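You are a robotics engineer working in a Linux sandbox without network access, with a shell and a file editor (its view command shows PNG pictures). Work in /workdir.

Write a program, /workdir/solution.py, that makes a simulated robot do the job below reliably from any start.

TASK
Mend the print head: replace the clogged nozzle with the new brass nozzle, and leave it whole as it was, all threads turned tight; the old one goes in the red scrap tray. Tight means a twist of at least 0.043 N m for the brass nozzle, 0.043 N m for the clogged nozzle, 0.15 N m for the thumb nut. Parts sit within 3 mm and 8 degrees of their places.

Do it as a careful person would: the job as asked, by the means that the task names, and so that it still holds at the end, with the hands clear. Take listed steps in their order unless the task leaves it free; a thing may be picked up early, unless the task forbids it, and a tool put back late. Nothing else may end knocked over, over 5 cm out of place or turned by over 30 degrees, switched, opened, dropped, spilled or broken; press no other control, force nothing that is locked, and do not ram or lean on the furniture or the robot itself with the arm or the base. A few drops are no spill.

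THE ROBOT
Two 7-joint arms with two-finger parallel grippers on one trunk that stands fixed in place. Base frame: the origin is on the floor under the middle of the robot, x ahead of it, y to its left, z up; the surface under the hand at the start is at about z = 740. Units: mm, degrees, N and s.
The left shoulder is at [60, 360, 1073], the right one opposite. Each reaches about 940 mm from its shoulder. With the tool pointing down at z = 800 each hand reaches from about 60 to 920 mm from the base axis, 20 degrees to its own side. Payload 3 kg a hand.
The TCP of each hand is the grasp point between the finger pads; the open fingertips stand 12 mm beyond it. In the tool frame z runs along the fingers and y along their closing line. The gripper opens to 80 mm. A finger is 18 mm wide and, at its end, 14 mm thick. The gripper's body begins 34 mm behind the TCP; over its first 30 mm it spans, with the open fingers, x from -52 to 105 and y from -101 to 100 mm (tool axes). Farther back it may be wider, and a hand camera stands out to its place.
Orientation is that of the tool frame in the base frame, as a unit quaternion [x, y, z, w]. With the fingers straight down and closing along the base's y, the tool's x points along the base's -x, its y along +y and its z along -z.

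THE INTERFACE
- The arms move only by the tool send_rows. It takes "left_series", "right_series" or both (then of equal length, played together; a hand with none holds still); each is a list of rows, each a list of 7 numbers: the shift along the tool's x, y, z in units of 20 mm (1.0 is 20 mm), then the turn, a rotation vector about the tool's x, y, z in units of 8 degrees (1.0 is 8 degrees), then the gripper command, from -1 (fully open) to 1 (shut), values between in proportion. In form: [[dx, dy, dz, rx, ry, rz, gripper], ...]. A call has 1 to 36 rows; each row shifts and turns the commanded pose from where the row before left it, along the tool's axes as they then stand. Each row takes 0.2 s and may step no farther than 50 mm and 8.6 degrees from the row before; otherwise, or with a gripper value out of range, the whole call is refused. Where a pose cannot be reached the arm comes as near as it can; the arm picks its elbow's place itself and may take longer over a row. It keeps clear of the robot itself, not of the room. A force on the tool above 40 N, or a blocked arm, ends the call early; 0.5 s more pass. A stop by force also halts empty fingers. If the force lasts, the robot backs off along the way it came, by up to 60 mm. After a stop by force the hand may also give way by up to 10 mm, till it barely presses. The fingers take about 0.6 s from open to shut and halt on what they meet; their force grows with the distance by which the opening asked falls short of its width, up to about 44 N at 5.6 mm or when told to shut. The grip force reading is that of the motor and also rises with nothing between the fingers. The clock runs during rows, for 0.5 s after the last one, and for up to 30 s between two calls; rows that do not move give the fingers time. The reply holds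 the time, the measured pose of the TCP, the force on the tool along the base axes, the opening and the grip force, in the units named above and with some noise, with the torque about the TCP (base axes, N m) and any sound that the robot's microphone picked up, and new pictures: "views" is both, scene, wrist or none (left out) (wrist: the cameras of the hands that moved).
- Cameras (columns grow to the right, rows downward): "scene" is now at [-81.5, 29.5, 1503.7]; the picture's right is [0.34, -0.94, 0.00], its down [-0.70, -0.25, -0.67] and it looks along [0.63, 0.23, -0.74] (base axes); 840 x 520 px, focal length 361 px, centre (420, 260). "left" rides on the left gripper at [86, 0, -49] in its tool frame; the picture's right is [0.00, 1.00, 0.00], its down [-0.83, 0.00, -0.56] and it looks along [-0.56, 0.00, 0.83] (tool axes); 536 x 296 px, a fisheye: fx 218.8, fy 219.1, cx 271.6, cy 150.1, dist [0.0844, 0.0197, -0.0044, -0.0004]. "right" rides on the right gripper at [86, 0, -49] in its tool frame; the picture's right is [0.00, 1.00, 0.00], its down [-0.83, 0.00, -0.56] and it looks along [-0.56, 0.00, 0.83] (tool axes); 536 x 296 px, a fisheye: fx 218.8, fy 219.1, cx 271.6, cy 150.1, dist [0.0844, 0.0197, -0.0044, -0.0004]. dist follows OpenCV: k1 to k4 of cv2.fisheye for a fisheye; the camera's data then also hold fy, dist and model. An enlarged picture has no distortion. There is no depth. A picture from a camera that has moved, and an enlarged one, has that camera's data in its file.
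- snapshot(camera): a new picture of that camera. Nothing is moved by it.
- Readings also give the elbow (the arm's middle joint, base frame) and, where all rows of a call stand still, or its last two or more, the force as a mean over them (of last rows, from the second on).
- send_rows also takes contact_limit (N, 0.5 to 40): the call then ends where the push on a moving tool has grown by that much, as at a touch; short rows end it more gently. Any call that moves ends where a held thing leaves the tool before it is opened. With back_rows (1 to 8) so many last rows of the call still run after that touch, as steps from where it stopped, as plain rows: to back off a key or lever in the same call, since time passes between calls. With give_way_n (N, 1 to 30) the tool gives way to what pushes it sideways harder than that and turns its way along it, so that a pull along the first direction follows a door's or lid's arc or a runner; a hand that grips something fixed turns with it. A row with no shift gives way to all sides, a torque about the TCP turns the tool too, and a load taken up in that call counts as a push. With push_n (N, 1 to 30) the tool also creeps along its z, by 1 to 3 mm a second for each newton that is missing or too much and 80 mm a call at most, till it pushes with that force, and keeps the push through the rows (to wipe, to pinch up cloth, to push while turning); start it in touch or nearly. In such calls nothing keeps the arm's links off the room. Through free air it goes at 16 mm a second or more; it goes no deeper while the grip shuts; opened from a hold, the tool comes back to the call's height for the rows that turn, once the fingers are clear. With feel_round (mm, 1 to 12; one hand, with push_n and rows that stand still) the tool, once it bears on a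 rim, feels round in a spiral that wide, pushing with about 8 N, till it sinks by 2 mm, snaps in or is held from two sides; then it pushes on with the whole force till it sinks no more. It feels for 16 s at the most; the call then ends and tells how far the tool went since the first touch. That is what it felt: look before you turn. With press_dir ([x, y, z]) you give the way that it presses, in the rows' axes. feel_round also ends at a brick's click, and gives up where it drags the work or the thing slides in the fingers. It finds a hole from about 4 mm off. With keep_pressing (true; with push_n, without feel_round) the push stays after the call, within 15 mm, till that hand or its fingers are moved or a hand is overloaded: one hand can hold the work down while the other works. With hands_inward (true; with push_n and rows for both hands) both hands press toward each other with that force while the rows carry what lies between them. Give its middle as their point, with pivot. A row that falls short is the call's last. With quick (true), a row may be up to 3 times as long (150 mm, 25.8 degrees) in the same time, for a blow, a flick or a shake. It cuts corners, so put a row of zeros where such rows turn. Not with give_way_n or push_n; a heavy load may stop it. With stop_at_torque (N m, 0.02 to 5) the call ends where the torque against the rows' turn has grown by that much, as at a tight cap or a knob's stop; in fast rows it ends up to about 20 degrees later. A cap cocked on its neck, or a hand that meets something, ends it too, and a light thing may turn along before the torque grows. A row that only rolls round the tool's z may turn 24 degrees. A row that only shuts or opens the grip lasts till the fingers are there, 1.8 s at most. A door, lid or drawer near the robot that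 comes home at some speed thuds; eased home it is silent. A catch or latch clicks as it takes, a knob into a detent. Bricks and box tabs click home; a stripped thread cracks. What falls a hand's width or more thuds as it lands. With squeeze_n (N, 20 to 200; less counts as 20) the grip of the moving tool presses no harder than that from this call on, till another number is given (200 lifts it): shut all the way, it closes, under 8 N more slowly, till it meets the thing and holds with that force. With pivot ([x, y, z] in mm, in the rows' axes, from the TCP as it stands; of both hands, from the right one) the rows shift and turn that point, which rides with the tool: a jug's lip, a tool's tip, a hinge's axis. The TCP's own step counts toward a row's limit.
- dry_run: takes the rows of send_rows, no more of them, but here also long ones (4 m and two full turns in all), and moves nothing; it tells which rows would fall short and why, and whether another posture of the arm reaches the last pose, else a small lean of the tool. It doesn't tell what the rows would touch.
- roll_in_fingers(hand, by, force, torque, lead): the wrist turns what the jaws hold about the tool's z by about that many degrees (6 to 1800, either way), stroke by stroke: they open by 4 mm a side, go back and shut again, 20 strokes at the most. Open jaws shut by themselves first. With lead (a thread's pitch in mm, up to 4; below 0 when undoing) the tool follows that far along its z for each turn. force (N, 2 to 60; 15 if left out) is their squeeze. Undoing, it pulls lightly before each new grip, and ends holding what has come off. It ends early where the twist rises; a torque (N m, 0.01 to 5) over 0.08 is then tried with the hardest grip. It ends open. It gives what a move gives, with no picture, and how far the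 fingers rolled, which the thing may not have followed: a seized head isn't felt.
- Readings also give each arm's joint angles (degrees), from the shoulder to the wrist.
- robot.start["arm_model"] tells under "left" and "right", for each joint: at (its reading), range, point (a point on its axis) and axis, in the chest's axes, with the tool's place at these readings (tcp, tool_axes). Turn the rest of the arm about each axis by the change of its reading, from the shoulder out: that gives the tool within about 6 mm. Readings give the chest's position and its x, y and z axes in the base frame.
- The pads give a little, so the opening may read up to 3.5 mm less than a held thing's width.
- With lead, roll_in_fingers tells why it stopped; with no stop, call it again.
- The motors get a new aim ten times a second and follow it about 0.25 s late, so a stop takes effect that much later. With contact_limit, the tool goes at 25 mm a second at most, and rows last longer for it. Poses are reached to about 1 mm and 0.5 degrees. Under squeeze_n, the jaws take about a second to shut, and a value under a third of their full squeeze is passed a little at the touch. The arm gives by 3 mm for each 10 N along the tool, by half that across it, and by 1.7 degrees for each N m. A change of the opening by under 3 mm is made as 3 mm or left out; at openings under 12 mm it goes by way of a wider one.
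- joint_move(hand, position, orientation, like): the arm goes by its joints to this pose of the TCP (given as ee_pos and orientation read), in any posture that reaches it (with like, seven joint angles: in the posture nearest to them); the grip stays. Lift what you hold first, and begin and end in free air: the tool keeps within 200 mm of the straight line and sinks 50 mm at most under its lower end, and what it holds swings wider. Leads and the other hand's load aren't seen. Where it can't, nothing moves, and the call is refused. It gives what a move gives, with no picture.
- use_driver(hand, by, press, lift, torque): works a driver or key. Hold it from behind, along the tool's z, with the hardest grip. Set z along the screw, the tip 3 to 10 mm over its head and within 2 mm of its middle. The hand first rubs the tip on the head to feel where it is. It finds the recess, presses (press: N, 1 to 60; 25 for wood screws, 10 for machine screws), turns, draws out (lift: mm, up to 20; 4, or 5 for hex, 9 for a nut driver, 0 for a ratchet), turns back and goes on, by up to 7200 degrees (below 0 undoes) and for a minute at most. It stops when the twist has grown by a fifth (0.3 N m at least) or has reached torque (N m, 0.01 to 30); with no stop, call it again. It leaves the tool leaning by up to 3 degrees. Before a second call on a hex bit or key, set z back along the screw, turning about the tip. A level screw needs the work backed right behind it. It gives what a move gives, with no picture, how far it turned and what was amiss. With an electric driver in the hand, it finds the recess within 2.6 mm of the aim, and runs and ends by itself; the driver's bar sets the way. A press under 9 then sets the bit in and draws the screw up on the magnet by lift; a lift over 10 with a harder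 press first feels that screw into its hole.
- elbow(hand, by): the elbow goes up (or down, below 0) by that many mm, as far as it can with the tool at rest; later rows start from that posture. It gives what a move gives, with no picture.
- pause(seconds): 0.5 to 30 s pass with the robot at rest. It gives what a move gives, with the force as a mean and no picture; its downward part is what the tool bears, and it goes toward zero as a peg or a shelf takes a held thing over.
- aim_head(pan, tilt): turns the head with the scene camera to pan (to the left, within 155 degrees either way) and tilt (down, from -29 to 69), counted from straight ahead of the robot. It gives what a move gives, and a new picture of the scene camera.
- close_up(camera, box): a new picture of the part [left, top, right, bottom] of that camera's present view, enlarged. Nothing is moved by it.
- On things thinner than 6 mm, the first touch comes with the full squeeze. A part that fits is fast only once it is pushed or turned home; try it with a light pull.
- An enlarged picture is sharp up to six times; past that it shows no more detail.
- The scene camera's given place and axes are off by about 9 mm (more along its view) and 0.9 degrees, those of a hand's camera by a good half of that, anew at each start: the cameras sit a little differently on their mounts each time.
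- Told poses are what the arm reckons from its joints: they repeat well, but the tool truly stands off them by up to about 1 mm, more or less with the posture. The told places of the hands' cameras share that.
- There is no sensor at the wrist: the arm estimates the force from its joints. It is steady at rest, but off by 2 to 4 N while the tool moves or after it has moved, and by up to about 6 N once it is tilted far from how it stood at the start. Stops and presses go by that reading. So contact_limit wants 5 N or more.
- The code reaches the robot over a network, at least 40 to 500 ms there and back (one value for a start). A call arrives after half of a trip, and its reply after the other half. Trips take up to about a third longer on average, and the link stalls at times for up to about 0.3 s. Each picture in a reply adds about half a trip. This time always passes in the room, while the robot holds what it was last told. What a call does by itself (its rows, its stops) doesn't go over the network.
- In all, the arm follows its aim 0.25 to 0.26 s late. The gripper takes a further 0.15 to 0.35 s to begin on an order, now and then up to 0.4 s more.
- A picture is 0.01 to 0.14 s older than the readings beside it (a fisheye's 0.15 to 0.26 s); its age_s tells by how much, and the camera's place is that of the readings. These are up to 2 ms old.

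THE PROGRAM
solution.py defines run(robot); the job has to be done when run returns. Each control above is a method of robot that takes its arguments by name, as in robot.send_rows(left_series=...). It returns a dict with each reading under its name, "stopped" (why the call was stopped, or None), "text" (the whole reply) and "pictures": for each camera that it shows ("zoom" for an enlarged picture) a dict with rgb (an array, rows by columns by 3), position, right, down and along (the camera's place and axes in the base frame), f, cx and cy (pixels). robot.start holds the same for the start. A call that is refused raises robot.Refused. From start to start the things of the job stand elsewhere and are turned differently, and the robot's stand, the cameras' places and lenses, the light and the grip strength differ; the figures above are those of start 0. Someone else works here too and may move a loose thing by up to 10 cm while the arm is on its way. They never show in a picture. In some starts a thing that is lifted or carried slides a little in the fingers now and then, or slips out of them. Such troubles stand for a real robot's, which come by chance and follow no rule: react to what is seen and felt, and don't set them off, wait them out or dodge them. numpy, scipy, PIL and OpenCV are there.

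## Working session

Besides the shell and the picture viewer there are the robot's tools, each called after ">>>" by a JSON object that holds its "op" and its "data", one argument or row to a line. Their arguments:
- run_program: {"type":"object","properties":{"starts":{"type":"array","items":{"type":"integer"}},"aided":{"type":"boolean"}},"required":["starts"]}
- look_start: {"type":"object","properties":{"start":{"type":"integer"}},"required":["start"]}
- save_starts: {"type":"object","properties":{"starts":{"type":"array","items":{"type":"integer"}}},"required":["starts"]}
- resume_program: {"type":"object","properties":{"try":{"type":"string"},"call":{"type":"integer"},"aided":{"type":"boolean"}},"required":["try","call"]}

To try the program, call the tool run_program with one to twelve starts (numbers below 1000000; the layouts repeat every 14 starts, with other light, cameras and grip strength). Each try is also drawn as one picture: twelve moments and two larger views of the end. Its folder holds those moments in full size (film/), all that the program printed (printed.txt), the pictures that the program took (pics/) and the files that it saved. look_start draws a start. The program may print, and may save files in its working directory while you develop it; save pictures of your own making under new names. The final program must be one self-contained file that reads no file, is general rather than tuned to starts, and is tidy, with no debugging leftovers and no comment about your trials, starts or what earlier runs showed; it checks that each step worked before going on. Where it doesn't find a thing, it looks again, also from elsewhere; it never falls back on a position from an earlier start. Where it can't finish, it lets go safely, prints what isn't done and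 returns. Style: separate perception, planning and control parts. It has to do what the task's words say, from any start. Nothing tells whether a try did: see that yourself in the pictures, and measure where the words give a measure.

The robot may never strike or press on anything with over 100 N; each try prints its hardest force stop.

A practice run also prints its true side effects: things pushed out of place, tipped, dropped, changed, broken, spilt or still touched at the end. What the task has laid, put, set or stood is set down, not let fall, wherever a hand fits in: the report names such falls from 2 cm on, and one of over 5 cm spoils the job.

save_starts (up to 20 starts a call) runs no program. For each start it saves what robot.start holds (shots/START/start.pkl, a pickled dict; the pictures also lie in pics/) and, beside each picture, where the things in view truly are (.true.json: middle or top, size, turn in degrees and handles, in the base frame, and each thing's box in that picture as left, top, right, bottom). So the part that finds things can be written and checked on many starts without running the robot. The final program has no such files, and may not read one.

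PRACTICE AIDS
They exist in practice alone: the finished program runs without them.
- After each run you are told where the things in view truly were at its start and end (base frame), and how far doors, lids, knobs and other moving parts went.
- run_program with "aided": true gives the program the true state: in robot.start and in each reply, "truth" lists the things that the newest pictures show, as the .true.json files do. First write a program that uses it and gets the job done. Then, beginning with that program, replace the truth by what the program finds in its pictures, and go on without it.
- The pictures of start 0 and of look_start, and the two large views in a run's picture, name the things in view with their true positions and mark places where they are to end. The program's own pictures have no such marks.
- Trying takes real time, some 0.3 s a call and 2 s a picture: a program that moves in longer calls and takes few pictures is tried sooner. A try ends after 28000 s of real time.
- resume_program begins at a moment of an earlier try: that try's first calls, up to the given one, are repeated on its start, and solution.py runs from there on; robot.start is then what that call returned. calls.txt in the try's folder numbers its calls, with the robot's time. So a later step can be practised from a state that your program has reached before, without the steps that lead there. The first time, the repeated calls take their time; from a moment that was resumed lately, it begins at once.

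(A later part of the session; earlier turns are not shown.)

```bash
cd /workdir && cat src/d_ctrl.py
```

```text
# ======================================================================================================================
# CONTROL: one arm with its gripper and camera
# ======================================================================================================================

class Setback(Exception):
    """A step has not worked. The job takes stock and tries it again."""


class Hand:
    STRIDE, SWING = 26.0, 7.0       # the longest row in free air
    TOUCH = 6.0                     # N, what counts as a touch
    TURNS = 16                      # more than any thread has

    def __init__(self, robot, side, room):
        self.robot, self.side, self.room = robot, side, room
        self.chain = Chain(robot.start, side)
        self.read(robot.start)
        self.lens = robot.start["pictures"][side]
        self.camera = inv(self.pose) @ camera_pose(self.lens)
        self.order = self.opening           # the opening asked for
        self.mount = self.pad_view = None   # the camera's error, once it is known, and the view that told it
        self.load = self.held = None        # what the hand holds, and that thing's pose in the tool's frame

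    def read(self, reply):
        self.pose = shift(*reply[f"{self.side}_ee_pos"])
        self.pose[:3, :3] = Rotation.from_quat(reply[f"{self.side}_orientation"]).as_matrix()
        self.joints = np.array(reply[f"{self.side}_joint angles"], float)
        self.opening = reply[f"{self.side}_gripper_width"]

    def send(self, steps, **options):
        """Play steps, which are poses in the tool's frame. Returns the last reply."""
        rows = [[*(at(step) / 20).tolist(), *(turn_of(step) / 8).tolist(), float(np.clip(1 - self.order / 40, -1, 1))]
                for step in steps]
        for first in range(0, len(rows), 36):
            reply = self.robot.send_rows(**{f"{self.side}_series": rows[first:first + 36]}, **options)
            self.read(reply)
            if self.load and (self.opening < 2 or "left the tool" in (reply["stopped"] or "")):
                kind, self.load = self.load, None
                raise Setback(f"the {kind.name} has slipped out of the fingers")
            if reply["stopped"]:
                break
        return reply

    def steps(self, poses, stride):
        """The steps through poses, with a halt at each corner, which the arm would otherwise cut."""
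        steps, course = [], np.zeros(3)
        for first, last in zip([self.pose, *poses], poses):
            leg = at(last) - at(first)
            if length(leg) > 3:
                if length(course) and angle_between(leg, course) > 35:
                    steps.append(np.eye(4))
                course = leg
            count = max(length(leg) / stride, length(turn_of(inv(first) @ last)) / self.SWING)
            stations = [between(first, last, share) for share in np.linspace(0, 1, 2 + int(count))]
            steps += [inv(a) @ b for a, b in zip(stations, stations[1:]) if not is_near(a, b, 0.02, 0.01)]
        return steps or [np.eye(4)]

    def follow(self, poses, stride=STRIDE):
        """Go through poses in free air."""
        stopped = self.send(self.steps(poses, stride))["stopped"]
        if stopped:
            raise Setback(f"the {self.side} arm was stopped: {stopped}")

    def settle(self, goal, within=0.7):
        """Get exactly to a pose nearby. The joints overshoot small steps, so these are made short."""
        for _ in range(4):
            if is_near(self.pose, goal, within, 0.3):
                return
            self.follow([between(self.pose, goal, 0.65) if is_near(self.pose, goal, 2, 1) else goal], 10)
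        if not is_near(self.pose, goal, 2.5, 1.5):
            raise Setback(f"the {self.side} arm has not reached its pose")

    def choose(self, options, without=(), **wishes):
        return choose(self.room, self.chain, self.joints, options, without, **wishes)

    def travel(self, option):
        """Go to the pose above an option, clear of things, and open the empty hand as the option needs."""
        if is_near(self.pose, option.hover, 2, 1) and (self.load or self.order == option.opening):
            return
        if not self.load:
            self.order = option.opening
        if abs(self.joints[2]) > (28 if option.joints[1] > 0 else 5) and not is_near(self.pose, option.hover, 30, 20):
            self.read(self.robot.elbow(hand=self.side, by=300))
        balls = travel_balls(max(self.order, self.opening), self.load, self.held)
        poses = route(self.room, self.chain, self.pose, self.joints, option.hover, option.joints, balls)
        if poses:
            self.follow(poses)
        if not poses or not is_near(self.pose, option.hover, 10, 3):
            self.swing_over(option)
        self.settle(option.hover, 1.0)
        self.send([np.eye(4)] * 2)

    def swing_over(self, option):
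        """Change the arm's posture by its joints, high above the things and drawn back from them."""
        def aloft(pose):
            outward = at(pose) - self.chain.shoulder
            place = self.chain.shoulder + min(length(outward[:2]), 480) * heading(azimuth(outward))
            return put_at(pose, np.r_[place[:2], self.room.table + 300])

        def climbed(pose):
            return shift(z=max(0, self.room.table + 170 - pose[2, 3])) @ pose

        self.follow([climbed(self.pose), aloft(self.pose)])
        goal = aloft(option.hover)
        like = self.chain.solve([goal], [option.joints])[0][0]
        self.read(self.robot.joint_move(hand=self.side, position=at(goal).tolist(), like=like.tolist(),
                                        orientation=Rotation.from_matrix(goal[:3, :3]).as_quat().tolist()))
        self.follow([climbed(option.hover), option.hover])

    def rise(self, height, stride=6):
        self.follow([shift(z=height) @ self.pose], stride)

    def lower(self, goal, slack, stride=4):
        """Go to a pose below, slowly at the end, or as far as a touch allows. Returns the height left to go.

        The force reading jumps as the arm starts off, so a touch more than slack above the goal is felt for twice."""
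        touched = np.inf
        for _ in range(8):
            left = self.pose[2, 3] - goal[2, 3]
            station, pace = (shift(z=5) @ goal, stride) if left > 6.5 else (goal, 1.2)
            stopped = self.send(self.steps([station], pace), contact_limit=self.TOUCH)["stopped"]
            left = self.pose[2, 3] - goal[2, 3]
            if stopped and (left < slack or left > touched - 1.5) or not stopped and station is goal:
                break
            touched = left if stopped else np.inf
        return left

    def push(self, force, **options):
        """Press straight down for a moment, then ease off."""
        down = (self.pose[:3, :3].T @ -UP).tolist()
        self.send([np.eye(4)] * 8, push_n=force, press_dir=down, **options)
        self.send([np.eye(4)] * 6, push_n=1, press_dir=down)

    def open(self, opening):
        self.order, self.load = opening, None
        self.send([np.eye(4)])

    def close(self, kind, pose):
        """Shut the jaws on a thing that is at the given pose."""
        self.order = 0
        self.send([np.eye(4)], squeeze_n=kind.squeeze)
        if self.opening < 2:
            raise Setback(f"the jaws have missed the {kind.name}")
        self.take(kind, pose)

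    def take(self, kind, pose):
        held = inv(self.pose) @ pose
        self.load, self.held = kind, shift(y=-moved(held, kind.middle)[1]) @ held
        self.room.places.pop(kind, None)

    def roll(self, way, place, **options):
        """Give what is between the jaws one turn, in (1) or out (-1). Returns why that stopped, if it did.

        The wrist is first wound back and centred over the place, so that the strokes need no swing of the elbow."""
        angle = self.chain.roll_to_start(self.joints, way)
        count = int(abs(angle) / 15)
        if count:
            self.send([np.eye(4)] + [turn(z=15 * np.sign(angle))] * count)
        self.settle(pointing(place, azimuth(self.pose[:3, 0])), 1.0)
        reply = self.robot.roll_in_fingers(hand=self.side, by=360 * way, lead=PITCH * way, force=26, **options)
        self.read(reply)
        return reply["stopped"] or ""

    def unscrew(self, place):
        """Undo the part between the open jaws. Returns whether it has come off, and is in the jaws."""
        for _ in range(self.TURNS):
            stopped = self.roll(-1, place)
            if stopped:
                return "come off" in stopped and "still held" in stopped
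        return False

    def tighten(self, place, height, torque):
        """Screw in the part between the open jaws from a height. Returns whether it stood the torque twice running."""
        stood = False
        for count in range(self.TURNS):
            stopped = self.roll(1, place + UP * max(height - count * PITCH, 0.7), torque=torque)
            if stopped and (stood or "rose to the torque" not in stopped):
                return "rose to the torque" in stopped
            stood = bool(stopped)
        return False

    def nip_up(self):
        """Twist a small tight part till the fingers slip on it, since a new grip may have eased it by a few degrees."""
        opening, self.order = self.order, 0
        self.send([np.eye(4)], squeeze_n=30)
        self.send([turn(z=3)] * 10 + [np.eye(4)] * 2)
        self.open(opening)

    def look(self, point, zoom):
        part = zoom_box(self.lens, moved(inv(self.pose @ self.camera), point), zoom)
        picture = self.robot.close_up(camera=self.side, box=part)["pictures"]["zoom"]
        return View(picture, self.pose, self.opening, np.zeros(6) if self.mount is None else self.mount)

    def look_at(self, kind, point):
        """A view of a point, enlarged to suit the thing that is expected there."""
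        distance = length(point - at(self.pose @ self.camera))
        return self.look(point, float(np.clip(2.5 * distance / (90 + 1.9 * kind.radius), 1.5, 6)))

    def check_load(self):
        """See how the held thing sits in the fingers. Returns whether it is known well enough to be fitted."""
        view = self.look_at(self.load, moved(self.pose @ self.held, self.load.middle))
        self.held, firm = in_hand(view, self.load, self.held)
        return firm
```

```bash
cd /workdir && cat src/e_job.py
```

```text
# ======================================================================================================================
# THE JOB
# ======================================================================================================================

ATTEMPTS = 6
TAKEN_OFF, FITTED = (NUT, DUCT, SOCK, OLD_NOZZLE), (NEW_NOZZLE, SOCK, DUCT, NUT)


class Job:
    def __init__(self, robot):
        self.robot, self.room = robot, Room(TABLE_HEIGHT)
        self.hands = [Hand(robot, side, self.room) for side in ("left", "right")]   # the one that mends comes first
        self.busy = None        # the hand that is out at the table
        self.misfits = []       # parts found to stand proud of their seats
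        self.blocked = []       # tool poses that a hand could not get down to
        self.pan, self.tilt = robot.start["head pan, tilt"]

    def steps(self):
        return [("find the print head", self.find_head), ("measure the print head", self.measure_head),
                ("find the tray and the brass nozzle", partial(self.recall, TRAY, NEW_NOZZLE)),
                *((f"take off the {kind.name}", partial(self.take_off, kind)) for kind in TAKEN_OFF),
                *((f"fit the {kind.name}", partial(self.put_on, kind)) for kind in FITTED),
                ("check the clogged nozzle in the tray", self.check_tray)]

    def run(self):
        steps = self.steps()
        while steps and self.insist(steps[0][1]):
            steps.pop(0)
        self.insist(self.withdraw)
        print("Not done: " + "; ".join(name for name, _ in steps) if steps else "The print head is mended.")

    def insist(self, step):
        """Try a step till it works. Whatever goes wrong in it, the hands must not be left in the work."""
        for attempt in range(ATTEMPTS):
            try:
                if attempt:
                    self.back_off()
                    self.take_stock()
                step()
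                return True
            except Exception as setback:
                print(f"Setback: {setback!s}" if isinstance(setback, Setback) else f"Setback: {setback!r}")
        return False

    def back_off(self):
        hand = self.busy
        if hand and not hand.load and hand.order < 20:
            hand.open(max(hand.opening + 12, 26))
        if hand and hand.pose[2, 3] < self.room.table + 200:
            hand.rise(35)

    def use(self, hand):
        """Make this hand the one at the table."""
        if self.busy not in (None, hand):
            self.park(self.busy)
        self.busy = hand
        if hand.mount is None:
            self.calibrate(hand)
        return hand

    def go(self, hand, options):
        option = hand.choose(options)
        if option:
            hand.travel(option)
        return option is not None

    def park(self, hand):
        self.go(hand, [Option(0, parking(hand.chain, self.pan), 80, 0)])

    def withdraw(self):
        if self.busy and self.busy.load:
            self.put_aside(self.busy)
        if self.busy:
            self.park(self.busy)

    # ---- finding things ----

    def find_head(self):
        for pan in self.pan + np.array((0, -35, 35, -70, 70)):
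            self.pan = float(np.clip(pan, -120, 120))
            for hand in self.hands:
                self.park(hand)
            picture = self.robot.aim_head(pan=self.pan, tilt=self.tilt)["pictures"]["scene"]
            wide, level = View(picture), self.room.table + HEAD.middle[2]
            for pixel in blobs(wide, HEAD, level, wide.hidden())[:3]:
                part = zoom_box(picture, moved(inv(wide.eye), wide.on_level(pixel, level)), 3.5)
                close = View(self.robot.close_up(camera="scene", box=part)["pictures"]["zoom"])
                quality, head = best(search(close, HEAD, self.room.table, tries=2))
                if quality > 0.3:
                    self.set_head(head)
                    self.find_leaflet(wide)
                    return
        raise Setback("the print head is not to be seen")

    def set_head(self, pose):
        self.room.table = pose[2, 3]
        self.room.places[HEAD] = shift(*at(pose)) @ turn(z=azimuth(pose[:3, 0]))
        self.room.places.update({kind: self.room.seat(kind) for kind in TAKEN_OFF})

    def find_leaflet(self, view):
        """Where the leaflet stands. Until it is seen, all the space behind the print head is kept clear of."""
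        room, head = self.room, self.room.places[HEAD]
        guess = room.places.setdefault(LEAFLET, head @ shift(y=-100) @ turn(z=-90))
        hits = search(view, LEAFLET, room.table, lambda point: length(point - at(head)) < 550)
        quality, pose = best([refine(view, LEAFLET, guess, reach=25), *hits])
        if quality > SURE:
            room.places[LEAFLET] = pose

    def calibrate(self, hand):
        for lookout in LOOKOUTS:
            if self.go(hand, lookouts(self.room, hand.chain, *lookout)):
                hand.pad_view = hand.look(at(hand.pose), 1.8)
                mount, quality = calibrate_on_pads(hand.pad_view)
                if quality > 0.6:
                    hand.mount = mount
                    return
        raise Setback(f"the {hand.side} camera does not make out its fingers")

    def use_best_hand(self):
        self.hands.sort(key=lambda hand: effort(self.room, hand.chain, hand.joints))
        return self.use(self.hands[0])

    def measure_head(self):
        """Look at the print head from above, then from all round, which also gives the camera's mount exactly."""
        hand, room = self.use_best_hand(), self.room
        for lookout in LOOKOUTS:
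            self.go(hand, lookouts(room, hand.chain, *lookout))
            quality, head = best(search(hand.look(moved(room.places[HEAD], (0, 0, 70)), 3), HEAD, room.table, tries=2))
            if quality > 0.3:
                break
        else:
            raise Setback("the hand's camera does not make out the print head")
        self.set_head(head)
        self.look_over(hand)
        hand = self.use_best_hand()
        views = [hand.look(moved(room.seat(DUCT), DUCT.middle), 2.6)
                 for side in (170, 80, -10, -100) if self.go(hand, lookouts(room, hand.chain, CLOSE_OVER, side))]
        mount, head, nut_yaw, quality = calibrate_on_head(hand.pad_view, views, hand.mount, room.places[HEAD])
        if len(views) < 2 or quality < 0.5:
            raise Setback("the views of the print head do not agree")
        hand.mount = mount
        self.set_head(head)
        room.places[NUT] = room.seat(NUT) @ turn(z=nut_yaw)

    def look_over(self, hand):
        """See from the front where the table is bare, and where the leaflet and the holder stand."""
        room = self.room
        self.go(hand, lookouts(room, hand.chain, *LOOKOUTS[0]))
        view = hand.look(moved(room.places[HEAD], (0, 0, 55)), 1.5)
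        room.map = TableMap(view, room.places[HEAD])
        self.find_leaflet(view)
        hits = search(view, HOLDER, room.table, room.is_about, room.screens(HOLDER))
        if hits and hits[0][0] > SURE:
            room.places[HOLDER] = hits[0][1]

    def recall(self, *kinds):
        """Get ready to work with some things: lay down any other, and look for those that have been lost."""
        if self.busy.load not in (None, *kinds):
            self.put_aside(self.busy)
        for kind in kinds:
            if kind not in self.room.places and self.busy.load is not kind:
                self.find(kind)

    def take_stock(self):
        """See whether the loose things are still where they were; one that has been moved may be in the way."""
        if self.room.loose() and self.go(self.busy, lookouts(self.room, self.busy.chain, *LOOKOUTS[0])):
            for kind in self.room.loose():
                with suppress(Setback):
                    self.locate(self.busy, kind)

    def scan(self, hand, kind, point, zoom):
        """Whether a thing is on the table in a view round a point. Each likely spot gets a closer look."""
        room, hits = self.room, []
        others = room.screens(kind)
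        view, level = hand.look(point, zoom), room.table + moved(kind.rests[0][0], kind.middle)[2]
        spots = [view.on_level(pixel, level) for pixel in blobs(view, kind, level, view.hidden(others))[:40]]
        for spot in [spot for spot in spots if room.is_about(spot)][:3]:
            if best(hits)[0] < 0.6:
                hits += search(hand.look_at(kind, spot), kind, room.floor_at(spot),
                               lambda point: length(point - spot) < 15 + kind.radius, others, 2)
                hits = [hit for hit in hits if room.has_room_for(kind, hit[1])]
        quality, pose = best(hits)
        if quality > SURE:
            room.places[kind] = pose
        return quality > SURE

    def find(self, kind):
        """Look for a thing from one place after another."""
        hand, room = self.busy, self.room
        room.places.pop(kind, None)
        for lookout in LOOKOUTS:
            if not self.go(hand, lookouts(room, hand.chain, *lookout)):
                continue
            middle = moved(room.places[HEAD], (lookout[0][0], 0, 0))
            tiles = [(middle + 55 * UP, 1.5)] + [(middle + x * room.places[HEAD][:3, 0], 2.2) for x in (-230, 230)]
            if kind.seat is not None and self.look_at_seat(hand, kind) is not None:
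                return
            if any(self.scan(hand, kind, *tile) for tile in tiles):
                return
        raise Setback(f"the {kind.name} is not to be seen")

    def look_at_seat(self, hand, kind):
        """How high above its seat a part is seen. Where it is not seen there, it counts as lost."""
        seat = self.room.seat(kind)
        height, quality = on_seat(hand.look_at(kind, moved(seat, kind.middle)), kind, seat)
        self.room.places.pop(kind, None)
        if quality < SURE:
            return None
        self.room.places[kind] = seat @ shift(z=height)
        return height

    def inspect_seat(self, hand, kind):
        """The same, from other sides too if need be: a part does not show against a thing of its own colour."""
        height = self.look_at_seat(hand, kind)
        for side in (90, 0, 180):
            if height is None and self.go(hand, lookouts(self.room, hand.chain, CLOSE_OVER, side)):
                height = self.look_at_seat(hand, kind)
        return height

    def locate(self, hand, kind, again=True):
        """Look at a thing on the table; again if it is off the view's middle, and for it if it is no longer there."""
        if kind not in self.room.places:
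            return self.find(kind)
        room, last = self.room, self.room.places[kind]
        middle, others = moved(last, kind.middle), room.screens(kind)
        view = hand.look_at(kind, middle)
        hits = [refine(view, kind, last, others=others, reach=4)]
        if best(hits)[0] < 0.7:
            hits += search(view, kind, room.table if kind is TRAY else room.floor_at(middle), room.is_about, others, 2)
        quality, pose = best((quality - 0.1 * (angle_between(hit[:3, 2], last[:3, 2]) > 120), hit)
                             for quality, hit in hits if room.has_room_for(kind, hit))
        if quality < 0.6 * SURE or quality < SURE and not is_near(pose, last, 3, 10):
            return self.find(kind)
        if kind is SOCK and stands(pose) and stands(last):      # it is round, so its heading can only be remembered
            pose = put_at(last, at(pose))
        room.places[kind] = pose
        if again and length(moved(pose, kind.middle) - middle) > 20:
            self.locate(hand, kind, False)

    # ---- handling things ----

    def approach(self, hand, plan, look):
        """Hover over the option that plan() gives; look() and plan anew while that changes. None if there is none."""
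        option = plan()
        for _ in range(5):
            if option is None:
                return None
            hand.travel(option)
            look()
            option = plan()
            jaws_fit = option and (hand.load or abs(option.opening - hand.order) < 3)
            if jaws_fit and is_near(hand.pose, option.hover, 6, 8):
                hand.settle(option.hover)
                return option
        raise Setback("the thing keeps changing its place")

    def descend(self, hand, kind, options):
        """Bring the open hand down to a thing on the table by one of options(its pose). Returns which, if any."""
        def suits(option):
            tried = any(is_near(option.pose, pose, 5, 20) for pose in self.blocked)
            return not tried and self.room.is_clear(option.pose, jaw_balls(option.opening), [kind])

        def plan():
            if self.room.is_on_head(kind):
                return None
            return hand.choose(options(self.room.places[kind]), [kind], suits=suits)

        option = plan() and self.approach(self.use(hand), plan, partial(self.locate, hand, kind))
        if option:
            left = hand.lower(option.pose, 2)
            if left > 3.5:
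                self.blocked.append(option.pose)
                raise Setback(f"the hand meets something on its way down to the {kind.name}")
            if left > 0.8:
                hand.rise(0.5)
        return option

    def pick(self, hand, kind, grips):
        """Take a thing from the table with one of the given grips. Returns whether the hand has such a grip."""
        option = self.descend(hand, kind, partial(grips, self.room, kind))
        if option:
            hand.close(kind, self.room.places[kind])
            hand.rise(option.rise)
        return option is not None

    def pick_anyhow(self, kind, hands):
        """Take a thing from the table with any grip of any of the hands. Returns the hand that has it, if one has."""
        ways = itertools.product((any_grips, tight_grips), hands)
        return next((hand for grips, hand in ways if self.pick(hand, kind, grips)), None)

    def fetch(self, kind, hands):
        """Take a thing from the table, and make room for that if need be. Returns the hand that has it."""
        for _ in range(4):
            hand = self.pick_anyhow(kind, hands)
            if hand:
                return hand
            if any(self.pick_anyhow(other, hands) for other in self.room.neighbours(kind)):
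                self.put_aside(self.busy, self.hands[0])
            elif not any(self.sweep(hand, kind) for hand in hands):
                break
        self.room.places.pop(kind, None)
        raise Setback(f"no hand can get at the {kind.name}")

    def sweep(self, hand, kind):
        """Push a thing out of a tight place. Returns whether the hand has such a stroke."""
        pose = self.room.places[kind]
        strokes, middle = sweeps(self.room, hand.chain, kind, pose), moved(pose, kind.middle)
        option = self.descend(hand, kind, lambda seen: strokes if length(moved(seen, kind.middle) - middle) < 4 else [])
        if option:
            hand.send(hand.steps([option.target], 2), contact_limit=2 * hand.TOUCH)
            hand.rise(option.rise)
            self.room.places[kind] = shift(*0.8 * (at(option.target) - at(option.pose))) @ self.room.places[kind]
            self.locate(hand, kind)
        return option is not None

    def set_down(self, hand, plan, look=lambda: None):
        """Set the held thing down where plan() says. Returns whether there is such a place."""
        kind = hand.load
        option = self.approach(hand, plan, lambda: (hand.check_load(), look()))
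        if option is None:
            return False
        if hand.lower(shift(z=-1.5) @ option.pose, 4) > 14:
            raise Setback(f"something is in the way of the {kind.name}")
        self.room.places[kind] = settled(self.room, kind, hand.pose @ hand.held)
        hand.open(min(80, max(option.opening, hand.opening + 10)))
        hand.rise(HOVER)
        return True

    def put_aside(self, hand, taker=None):
        """Set the held thing on the table; if a taker is named, best so that this hand gets a good grip on it there."""
        room, kind = self.room, hand.load

        def suits(option):
            return taker.choose(mounting_grips(taker.chain, room, kind, option.target)) is not None

        def plan():
            options = table_placings(room, kind, hand.held, (taker or hand).chain.shoulder)
            return taker and hand.choose(options, suits=suits) or hand.choose(options)

        if not self.set_down(hand, plan):
            raise Setback(f"there is no room for the {kind.name}")

    def take_off(self, kind):
        """Take a part off the print head and put it away."""
        self.recall(kind)
        if self.room.is_on_head(kind):
            self.pull_off(self.use(self.hands[0]), kind)
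        if kind is OLD_NOZZLE:
            self.scrap()
        elif self.busy.load:
            self.put_aside(self.busy)

    def hover_over_seat(self, hand, kind):
        """Bring the open hand over a part on the print head. Returns the option to grip it with."""
        pose = put_at(self.room.places[kind], at(self.room.seat(kind)))
        option = hand.choose(top_grips(self.room, kind, pose), PARTS)
        if option is None:
            raise Setback(f"the {kind.name} is out of reach")
        hand.travel(option)
        return option

    def reach_down(self, hand, kind):
        option = self.hover_over_seat(hand, kind)
        hand.settle(option.hover)
        if hand.lower(option.pose, 1.5) > 2.5:
            raise Setback(f"the hand meets something on its way down to the {kind.name}")
        hand.settle(option.pose)

    def pull_off(self, hand, kind):
        self.reach_down(hand, kind)
        grip = inv(hand.pose) @ self.room.seat(kind) @ shift(z=0.7 * kind.thread)
        if kind.thread and not hand.unscrew(moved(self.room.seat(kind), (0, 0, kind.grip))):
            raise Setback(f"the {kind.name} has not come off its thread")
        hand.close(kind, hand.pose @ grip)
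        hand.rise(kind.entry + 12, 3)
        hand.check_load()

    def scrap(self):
        """Lay the clogged nozzle in the tray; by way of the table and the other hand if this one does not reach."""
        room = self.room
        self.recall(TRAY, OLD_NOZZLE)
        for _ in range(3):
            if not self.busy.load:
                if room.is_in_tray(moved(room.places[OLD_NOZZLE], OLD_NOZZLE.middle)):
                    return
                tray = at(room.places[TRAY])
                self.fetch(OLD_NOZZLE, sorted(self.hands, key=lambda hand: length(tray - hand.chain.shoulder)))
            hand = self.busy
            if not self.set_down(hand, lambda: hand.choose(tray_placings(room, OLD_NOZZLE, hand.held)),
                                 partial(self.locate, hand, TRAY)):
                self.put_aside(hand, self.hands[1 - self.hands.index(hand)])
            self.locate(hand, OLD_NOZZLE)
        raise Setback("the clogged nozzle does not get to the tray")

    def put_on(self, kind):
        """Bring a part to its seat and make it fast."""
        room, hand = self.room, self.hands[0]
        grips = partial(mounting_grips, hand.chain)
        self.recall(kind)
        for _ in range(4):
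            if room.is_on_head(kind):
                break
            if (hand.load or not self.busy.load and self.pick(hand, kind, grips)) and self.seat(hand, kind):
                break
            carrier = self.busy if self.busy.load else self.fetch(kind, self.hands)
            self.put_aside(carrier, hand)
            self.locate(carrier, kind)
        else:
            raise Setback(f"the {kind.name} does not come to lie in a way that lets it be fitted")
        self.fasten(self.use(hand), kind)

    def seat(self, hand, kind):
        """Lower the held part onto its seat, or leave it at the start of its thread. Returns whether it got there."""
        def plan():
            return hand.choose(seatings(self.room, kind, hand.held), PARTS)

        option = hand.check_load() and self.approach(hand, plan, hand.check_load)
        if not option:
            return False
        way_in = kind.entry - kind.thread
        hand.settle(shift(z=way_in + 3) @ option.pose, 0.4)
        left = hand.lower(shift(z=-1) @ option.pose, 3, 2)
        if left > 4.5:
            in_bore = kind in NOZZLES and left < way_in - 4
            hand.push(8, **{} if in_bore else {"feel_round": 4})
        miss = at(hand.pose) - at(option.pose)
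        if miss[2] > 3.5 or length(miss[:2]) > 3.5:
            hand.rise(option.rise - miss[2])
            return False
        if kind.thread:
            hand.open(option.opening)
            self.room.places[kind] = option.target
            hand.rise(HOVER)
        return True

    def fasten(self, hand, kind):
        """Screw or press a part home, and see that it is."""
        room, seat, height = self.room, self.room.seat(kind), 0
        if not hand.load:
            self.hover_over_seat(hand, kind)
            height = self.inspect_seat(hand, kind)
            if height is None:
                raise Setback(f"the {kind.name} has not stayed on the print head")
            self.reach_down(hand, kind)
        if not kind.thread:
            if not hand.load:
                hand.close(kind, room.places[kind])
            hand.push(25 if kind is SOCK else 8)
            room.places[kind] = seat
        elif not hand.tighten(moved(seat, (0, 0, kind.grip)), min(height, kind.thread), kind.torque):
            raise Setback(f"the {kind.name} has not come tight")
        if kind is NEW_NOZZLE:
            hand.nip_up()
        hand.open(max(hand.opening, 2 * kind.radius + 12))
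        hand.rise(HOVER)
        height = self.inspect_seat(hand, kind)
        if height is None or height > 1.5:
            self.misfits.append(kind)
            if height and self.misfits.count(kind) == 2:
                self.pull_off(hand, kind)
            raise Setback(f"the {kind.name} is not down on its seat")

    def check_tray(self):
        room = self.room
        self.recall(TRAY, OLD_NOZZLE)
        if not self.busy.load:
            tray = moved(inv(room.places[HEAD]), at(room.places[TRAY]))
            self.go(self.busy, lookouts(room, self.busy.chain, tray + (0, -20, 215), 90))
            for kind in (TRAY, OLD_NOZZLE):
                self.locate(self.busy, kind)
        self.scrap()


def run(robot):
    Job(robot).run()
```

```bash
cd /workdir && cat src/b_percep.py
```

```text
# ======================================================================================================================
# PERCEPTION: shapes are fitted to the colour edges of pictures
# ======================================================================================================================

def camera_pose(picture):
    pose = np.eye(4)
    pose[:3] = np.array([picture[key] for key in ("right", "down", "along", "position")]).T
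    return pose


def zoom_box(picture, point, zoom):
    """The part of a camera's plain picture to enlarge, round a point given in the camera's frame."""
    off_axis = np.arctan2(length(point[:2]), point[2])
    if "dist" in picture:
        radius = off_axis * np.polyval([*picture["dist"][::-1], 1], off_axis ** 2)
    else:
        radius = np.tan(min(off_axis, 1.4))
    pixel = (picture["cx"], picture["cy"]) + picture["f"] * radius * point[:2] / max(length(point[:2]), 1e-6)
    size = np.array(picture["rgb"].shape[1::-1])
    half = size / zoom / 2
    pixel = np.clip(pixel, half, size - half)
    return np.r_[pixel - half, pixel + half].tolist()


class View:
    """An undistorted picture and where it was taken from. A hand's view also knows its tool and jaws."""

    def __init__(self, picture, tool=None, opening=None, mount=np.zeros(6)):
        self.rgb = picture["rgb"]
        self.tones = cv2.GaussianBlur(np.log(self.rgb.astype(np.float32) + 14), (0, 0), 0.8)
        self.size = np.array(self.rgb.shape[1::-1])
        self.focal, self.centre = picture["f"], np.array([picture["cx"], picture["cy"]])
        self.told = camera_pose(picture)
        if tool is not None:
            self.told[:3, 3] = moved(tool, CAMERA_ON_TOOL)
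        self.tool, self.opening = tool, opening
        self.eye = self.eye_for(mount)

    def eye_for(self, mount):
        """The camera's pose, given its error of shift and turn along the tool's axes."""
        pivot = put_at(np.eye(4) if self.tool is None else self.tool, at(self.told))
        return pivot @ nudge(mount) @ inv(pivot) @ self.told

    def pixels(self, points):
        """The pixels of points given in the camera's frame."""
        return self.centre + self.focal * points[..., :2] / np.maximum(points[..., 2:], 1)

    def project(self, points):
        return self.pixels(moved(inv(self.eye), points))

    def on_level(self, pixel, z):
        ray = self.eye[:3, :3] @ np.r_[(pixel - self.centre) / self.focal, 1]
        return at(self.eye) + ray * (z - self.eye[2, 3]) / min(ray[2], -1e-3)

    def shows(self, pixels, margin=0):
        return np.all((pixels >= margin) & (pixels <= self.size - 1 - margin), axis=-1)

    def mask(self, pieces):
        """The pixels covered by convex pieces given in the camera's frame."""
        mask = np.zeros(self.rgb.shape[:2], np.uint8)
        for piece in pieces:
            hull = cv2.convexHull(np.clip(self.pixels(piece), -2e4, 2e4).astype(np.float32))
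            cv2.fillConvexPoly(mask, np.round(hull * 8).astype(np.int32), 1, shift=3)
        return mask

    def hidden(self, others=()):
        """The pixels covered by the camera's own hand and by other pieces, given in the base frame."""
        own = [] if self.tool is None else [moved(self.tool, piece) for piece in hand_pieces(self.opening)]
        return self.mask([moved(inv(self.eye), piece) for piece in [*own, *others]])


def sample(image, pixels):
    pixels = np.asarray(pixels, np.float32)
    grid = pixels.reshape(len(pixels), -1, 2)
    values = cv2.remap(image, grid[..., 0], grid[..., 1], cv2.INTER_LINEAR, borderMode=cv2.BORDER_REPLICATE)
    return values.reshape(pixels.shape[:-1] + image.shape[2:])


def outline(view, shape, seen, hidden, spacing=4):
    """Points on the visible outline of a shape whose pose in the camera's frame is seen; their normals and cues;
    and which of them belong to flat marks."""
    found, in_front = [np.zeros((0, 9))], np.zeros_like(hidden)
    for patch in shape:
        if patch.facing * (inv(seen)[2, 3] - patch.pieces[0][0, 2]) < 0.2 * abs(patch.facing) * length(at(seen)):
            continue
        pieces = [moved(seen, piece) for piece in patch.pieces]
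        inside = view.mask(pieces)
        if not patch.facing:
            inside = in_front = inside | in_front
        for local, piece in zip(patch.pieces, pieces):
            pixels = view.pixels(piece)
            hull = cv2.convexHull(pixels.astype(np.float32), returnPoints=False)[:, 0]
            sides = pixels[np.roll(hull, -1)] - pixels[hull]
            spans = np.linalg.norm(sides, axis=1) + 1e-6
            ends = np.cumsum(spans)
            along = np.arange(0, ends[-1], max(spacing, ends[-1] / 400))
            side = np.searchsorted(ends, along)
            share = 1 - (ends[side] - along) / spans[side]
            points = local[hull[side]] + share[:, None] * (local[np.roll(hull, -1)[side]] - local[hull[side]])
            normals = sides[side, ::-1] * (1, -1) / spans[side, None]
            here = view.pixels(moved(seen, points))
            keep = view.shows(here, 5) & (sample(inside, here + 2 * normals) == 0)
            keep &= (sample(hidden, here + 3 * normals) == 0) & (sample(hidden, here - 3 * normals) == 0)
            found.append(np.c_[points, normals, np.tile((*patch.colour.cue, patch.facing), (len(points), 1))][keep])
    found = np.vstack(found)
    return found[:, :3], found[:, 3:5], found[:, 5:8], found[:, 8] != 0


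def edge_offsets(view, pixels, normals, cues, reach):
    """How far along each normal the cue falls most steeply, and how steeply."""
    steps = np.arange(-reach - 2, reach + 2.1, 0.5)
    levels = np.einsum("nmc,nc->nm", sample(view.tones, pixels[:, None] + steps[:, None] * normals[:, None]), cues)
    fall, steps = levels[:, :-4] - levels[:, 4:], steps[2:-2]
    favoured = np.sqrt(np.maximum(fall, 0)) * np.exp(-0.5 * (steps / reach) ** 2)
    favoured[:, 1:-1] *= (fall[:, 1:-1] >= fall[:, :-2]) & (fall[:, 1:-1] >= fall[:, 2:])
    best, rows = favoured[:, 1:-1].argmax(axis=1) + 1, np.arange(len(pixels))
    before, peak, after = (fall[rows, best + k] for k in (-1, 0, 1))
    fine = np.clip(0.25 * (after - before) / np.maximum(2 * peak - before - after, 1e-6), -0.25, 0.25)
    return steps[best] + fine, np.where(favoured[rows, best] > 0, peak, 0)


@dataclass
class Sight:
    """A shape in a view; seen(parameters) gives the shape's pose in the camera's frame."""
    view: View
    shape: list
    seen: object
    hidden: np.ndarray


@dataclass
class Match:
    """The outline of a sight, and the edges next to it."""
    sight: Sight
    points: np.ndarray
    normals: np.ndarray
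    marks: np.ndarray
    goals: np.ndarray       # where each edge lies along its normal
    trusts: np.ndarray

    @classmethod
    def of(cls, sight, values, reach):
        points, normals, cues, marks = outline(sight.view, sight.shape, sight.seen(values), sight.hidden)
        if len(points) < 12:
            return cls(sight, points[:0], normals[:0], marks[:0], np.zeros(0), np.zeros(0))
        pixels = sight.view.pixels(moved(sight.seen(values), points))
        offsets, steepness = edge_offsets(sight.view, pixels, normals, cues, reach)
        return cls(sight, points, normals, marks, np.sum(pixels * normals, axis=1) + offsets,
                   np.clip((steepness - 0.04) / 0.12, 0, 1))

    def misses(self, values):
        pixels = self.sight.view.pixels(moved(self.sight.seen(values), self.points))
        return np.sum(pixels * self.normals, axis=1) - self.goals

    def share(self, values):
        """How much of the outline lies on edges. The marks, which tell top from bottom, have a fixed part in that."""
        hits = (np.abs(self.misses(values)) < 1.6) & (self.trusts > 0.25)
        marks = hits[self.marks].mean() if self.marks.any() else 1
        return hits[~self.marks].sum() / max(np.sum(~self.marks), 12) * (0.65 + 0.35 * marks)


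def fit(sights, spreads, start=None, reaches=(14, 9, 5, 3, 3)):
    """The parameters, each near zero within its spread, that lay the outlines on edges; and each sight's share."""
    spreads = np.asarray(spreads, float)
    free = np.flatnonzero(spreads)
    values = np.zeros(len(spreads)) if start is None else np.array(start, float)
    for reach in reaches:
        matches = [Match.of(sight, values, reach) for sight in sights]
        base, *nearby = (np.concatenate([match.misses(trial) for match in matches])
                         for trial in (values, *values + 0.02 * np.eye(len(values))[free]))
        slopes, trusts = (np.array(nearby) - base).T / 0.02, np.concatenate([match.trusts for match in matches])
        step = np.zeros(len(free))
        for scale in np.geomspace(reach, max(0.7, reach / 6), 6):
            weights = trusts / (1 + ((base + slopes @ step) / scale) ** 2) ** 2 / 4
            normal = slopes.T @ (weights[:, None] * slopes) + np.diag(spreads[free] ** -2)
            step = -np.linalg.solve(normal, slopes.T @ (weights * base) + values[free] / spreads[free] ** 2)
        values[free] += step
    return values, np.array([match.share(values) for match in matches])


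def slide(view, shape, seen, hidden, reach):
    """Slide the shape across the picture, by up to reach pixels, to where its outline meets the most edges."""
    points, normals, cues, _ = outline(view, shape, seen, hidden)
    if len(points) < 12:
        return 0.0, seen
    points, normals, cues = (part[::1 + len(points) // 90] for part in (points, normals, cues))
    stride = max(1.5, reach / 12)
    steps = np.arange(-reach, reach + 0.1, stride)
    shifts = np.array(list(itertools.product(steps, steps)))
    pixels, across = view.pixels(moved(seen, points))[:, None] + shifts, 1.3 * stride * normals[:, None]
    fall = sample(view.tones, pixels - across) - sample(view.tones, pixels + across)
    scores = np.clip(np.einsum("nmc,nc->nm", fall, cues), -0.1, 0.35).mean(axis=0)
    depth = moved(seen, points)[:, 2].mean()
    return scores.max(), shift(*shifts[scores.argmax()] * depth / view.focal) @ seen


def rim(mask, width):
    """The pixels just outside a mask."""
    return cv2.dilate(mask, np.ones((2 * width + 1,) * 2)) > cv2.dilate(mask, np.ones((3, 3)))


def colour_match(view, shape, seen, hidden):
    """From 0 to 1: whether the shape's solid patches have their colours, and the first one's ends at its outline.

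    A patch that mirrors has no colour of its own; it only has to differ from what is beside it."""
    masks = [view.mask([moved(seen, piece) for piece in patch.pieces]) for patch in shape if not patch.facing]
    width = int(0.1 * np.sqrt(masks[0].sum())) + 2

    def share(test, region):
        tones = view.tones[region & (hidden == 0)]
        return test(tones).mean() if len(tones) > 8 else 0.5

    corners = view.pixels(moved(seen, np.vstack(shape[0].pieces)))
    in_sight = view.shows(corners).mean() * np.sum(masks[0] > hidden) / max(masks[0].sum(), 1)
    match = min(1, in_sight / 0.3) * min(1, 1.3 - 1.3 * share(shape[0].colour.covers, rim(masks[0], width)))
    in_front = np.zeros_like(hidden)
    for patch, mask in zip(shape, masks):
        test = patch.colour.covers
        if patch.colour.mirrors:
            test = partial(stand_out, view.tones[rim(mask, width) > (in_front | hidden)])
        match *= min(1, share(test, mask > in_front) / 0.5)
        in_front |= mask
    return match


def stand_out(ground, tones):
    """Which tones are unlike those of the ground."""
    if len(ground) < 8:
        return np.ones(len(tones))
    ground = ground[::1 + len(ground) // 60]
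    return np.quantile(np.linalg.norm(tones[:, None] - ground, axis=2), 0.1, axis=1) > 0.2


SURE = 0.4      # the quality from which a fit is believed
MOUNT_SPREAD = (7, 5, 7, 0.35, 0.35, 0.35)
ON_TABLE = (15, 15, 0.3, 0.2, 0.2, 20)


def refine(view, kind, pose, spreads=ON_TABLE, others=(), axes=np.eye(4), reach=3.0):
    """Fit a pose that is right to about reach mm. The spreads are along the given axes. Returns quality and pose."""
    pivot = put_at(axes, moved(pose, kind.middle))
    seen = inv(view.eye) @ pivot
    sight = Sight(view, kind.shape, lambda step: seen @ nudge(step) @ inv(pivot) @ pose, view.hidden(others))
    first = int(np.clip(reach * view.focal / max(seen[2, 3], 1), 4, 40))
    step, shares = fit([sight], spreads, reaches=np.geomspace(first, 3, 5).round().tolist() + [3])
    quality = shares[0] * colour_match(view, kind.shape, sight.seen(step), sight.hidden)
    return quality, view.eye @ sight.seen(step)


def best(hits):
    """The best of some (quality, result)s; of none, one of no quality."""
    return max(hits, key=lambda hit: hit[0], default=(0.0, None))


def blobs(view, kind, level, hidden):
    """Pixels that stand out in the kind's colour at the kind's size, the plainest first."""
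    distance = length(view.on_level(view.size / 2, level) - at(view.eye))
    size = kind.radius * view.focal / min(distance, 1500)
    shrink = max(1.0, size / 6)
    coloured = (kind.shape[0].colour.covers(view.tones) & (hidden == 0)).astype(np.float32)
    coloured = cv2.resize(coloured, None, fx=1 / shrink, fy=1 / shrink, interpolation=cv2.INTER_AREA)
    near, wide = (cv2.GaussianBlur(coloured, (0, 0), share * size / shrink, borderType=cv2.BORDER_CONSTANT)
                  for share in (0.6, 1.6))
    contrast = near - wide
    peaks = np.argwhere((contrast >= cv2.dilate(contrast, np.ones((7, 7)))) & (contrast > 0.1))
    return (peaks[np.argsort(-contrast[tuple(peaks.T)]), ::-1] + 0.5) * shrink - 0.5


def search(view, kind, table, allowed=lambda point: True, others=(), tries=5):
    """Where a thing rests in the view: a list of (quality, pose), the best first."""
    hidden, found = view.hidden(others), []
    level = table + moved(kind.rests[0][0], kind.middle)[2]
    pixels = [pixel for pixel in blobs(view, kind, level, hidden)[:60] if allowed(view.on_level(pixel, level))]
    for pixel in pixels[:tries]:
        for rest, yaws in kind.rests:
            height = table + moved(rest, kind.middle)[2]
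            spot = view.on_level(pixel, height)
            reach = 0.5 * kind.radius * view.focal / length(spot - at(view.eye))
            guesses = []
            for yaw in yaws:
                pose = turn(z=azimuth(spot - at(view.eye)) + yaw) @ rest
                pose = shift(*(spot - moved(pose, kind.middle))) @ pose
                score, seen = slide(view, kind.shape, inv(view.eye) @ pose, hidden, reach)
                there = view.on_level(view.pixels(moved(seen, kind.middle)), height)
                guesses.append((score, shift(*(there - spot)) @ pose))
            guesses = [guess for _, guess in sorted(guesses, key=lambda guess: -guess[0])]
            reversed_ones = [guess for guess in guesses[2:] if not is_near(guess, guesses[0], np.inf, 130)]
            for guess in guesses[:2] + reversed_ones[:1]:
                quality, pose = refine(view, kind, guess, others=others, reach=0.25 * kind.radius)
                if 0.05 < quality < 0.6:
                    quality, pose = refine(view, kind, pose, others=others, reach=0.2 * kind.radius)
                found.append((quality, pose))
    return sorted(found, key=lambda hit: -hit[0])


def without_steel(kind):
    return replace(kind, shape=[patch for patch in kind.shape if patch.colour is not STEEL])


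def in_hand(view, kind, held):
    """The pose of a held thing in the tool's frame, and whether it is seen to sit at the angle it was taken at.

    One camera can hardly tell a shift along its ray, so the pose is kept unless the thing has plainly slid or swung.
    A nozzle's shank may blend in with what is behind it; it only serves to tell which way round the nozzle is."""
    jaws = view.tool @ np.diag([1, min(1, view.opening / (2 * kind.radius)) if kind is SOCK else 1, 1, 1])
    middle = moved(held, kind.middle)

    def fitted(look, slides=(0, 5, -5), swings=(0,), give=0):
        spreads = (0.1 * give, 0.5, 3, 0.5, 3 * give, {NUT: 8, DUCT: 3}.get(kind, 0.7))
        guesses = [shift(*middle) @ nudge((0, 0, slid, 0, swung, 0)) @ shift(*-middle) @ held @ turn(z=spin)
                   for slid, swung, spin in itertools.product(slides, swings, kind.spins)]
        quality, pose = best(refine(view, look, jaws @ guess, spreads, axes=view.tool, reach=4) for guess in guesses)
        pose = inv(jaws) @ pose
        return quality, put_at(turn(*turn_of(pose)), at(pose))

    quality, pose = fitted(without_steel(kind), (0,))
    if quality < 0.6:
        quality, pose = best([(quality + 0.1, pose), fitted(without_steel(kind), (5, -5))])
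    rival, bar = best([]), quality + 0.15
    if kind in NOZZLES:
        rival, bar = fitted(kind, swings=(180,)), fitted(kind)[0]
    elif quality < 0.55 or kind is DUCT:
        rival = fitted(kind, swings=(0, 12, -12, 25, -25, 180), give=1)
    if rival[0] > max(SURE, bar) and angle_between(rival[1][:3, 2], held[:3, 2]) > 4:
        return rival[1], False
    if quality < SURE:
        return held, False
    slid = (moved(pose, kind.middle) - middle)[2]
    return shift(z=-slid * (abs(slid) < 1.5)) @ pose, True


def on_seat(view, kind, seat):
    """How far above its seat a part is, and the quality. A nozzle's steel shank is out of sight there."""
    spreads = (0.4, 0.4, 3, 0.4, 0.4, 15 * (kind is NUT) + 0.5)
    quality, pose = best(refine(view, without_steel(kind), seat @ shift(z=height) @ turn(z=yaw), spreads)
                         for height in np.arange(0, kind.entry + 1, 3) for yaw in kind.spins)
    return (inv(seat) @ pose)[2, 3], quality


def calibrate_on_pads(view):
    """The error of a hand camera's mount, from where it sees the finger pads; and how well they fit."""
    sight = pad_sight(view)
    middle = moved(inv(view.told), at(view.tool))
    results = []
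    for depth in range(-30, 31, 5):
        seen = shift(*middle * depth / length(middle)) @ inv(view.told) @ view.tool
        seen = slide(view, sight.shape, seen, sight.hidden, 0.15 * view.focal)[1]
        start = np.r_[at(inv(seen)) - CAMERA_ON_TOOL, 0, 0, 0]
        mount, shares = fit([sight], MOUNT_SPREAD, start)
        results.append((shares[0], mount))
    return best(results)[::-1]


def pad_sight(view):
    return Sight(view, [Patch(DARK, pad_pieces(view.opening))],
                 lambda values: inv(view.eye_for(values[:6])) @ view.tool, np.zeros(view.rgb.shape[:2], np.uint8))


def calibrate_on_head(pad_view, views, mount, head):
    """The mount's error, the print head's pose and the nut's yaw on it, from views all round; and the worst fit."""
    def sights(values):
        result = [pad_sight(pad_view)]
        nut = [moved(head @ nudge(values[6:12]) @ NUT.seat, drum(13.5, 0, 17.5))]
        for view in views:
            def seen(values, view=view):
                return inv(view.eye_for(values[:6])) @ head @ nudge(values[6:12])

            view.eye = view.eye_for(values[:6])
            result += [Sight(view, DUCT.shape, lambda v, seen=seen: seen(v) @ DUCT.seat, view.hidden(nut)),
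                       Sight(view, NUT.shape, lambda v, seen=seen: seen(v) @ NUT.seat @ turn(z=v[12]), view.hidden())]
        return result

    spreads = (*MOUNT_SPREAD, 10, 10, 10, 0, 0, 5, 30)
    values = np.r_[mount, np.zeros(7)]
    values = fit(sights(values), spreads, values, reaches=(30, 20, 12, 8))[0]
    results = [fit(sights(values), spreads, np.r_[values[:12], yaw], reaches=(6, 4, 3, 3)) for yaw in NUT.spins]
    values, shares = max(results, key=lambda result: result[1].sum())
    return values[:6], head @ nudge(values[6:12]), values[12], np.median(shares[1::2])


class TableMap:
    """The table from above, drawn from one view: how far its top goes, and where it is bare."""
    CELL, HALF = 4, 130     # mm, and cells to each side

    def __init__(self, view, frame):
        self.frame = frame
        ring = np.round(view.project(moved(frame, disc(110, 0, corners=120))))
        warmth, woody = view.tones @ np.float32(WOOD.cue), WOOD.covers(view.tones) & (view.hidden() == 0)
        usual = np.median(sample(warmth, ring)[sample(woody.astype(np.uint8), ring) > 0])
        wood = cv2.morphologyEx((woody & (warmth > usual - 0.22)).astype(np.uint8), cv2.MORPH_CLOSE, np.ones((5, 5)))
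        labels = cv2.connectedComponents(cv2.morphologyEx(wood, cv2.MORPH_OPEN, np.ones((7, 7))))[1]
        near = sample(labels.astype(np.float32), ring).astype(int)
        stretch = np.argwhere(labels == np.bincount(near[near > 0], minlength=1).argmax())[:, ::-1]
        top = cv2.fillConvexPoly(np.zeros_like(wood), cv2.convexHull(stretch.astype(np.int32)), 1)
        x, y = np.meshgrid(*[self.CELL * np.arange(-self.HALF, self.HALF + 1)] * 2)
        pixels = view.project(moved(frame, np.dstack([x, y, 0 * x])))
        seen = (sample(top, pixels) > 0) & view.shows(pixels)
        self.top = seen | (y < 0) | ~view.shows(pixels) & (y < y[seen].max(initial=0))
        self.bare = self.CELL * cv2.distanceTransform(sample(wood & top, pixels) * view.shows(pixels), cv2.DIST_L2, 3)

    def read(self, layer, points):
        cells = np.clip(np.round(moved(inv(self.frame), points) / self.CELL + self.HALF), 0, 2 * self.HALF).astype(int)
        return layer[cells[..., 1], cells[..., 0]]
```

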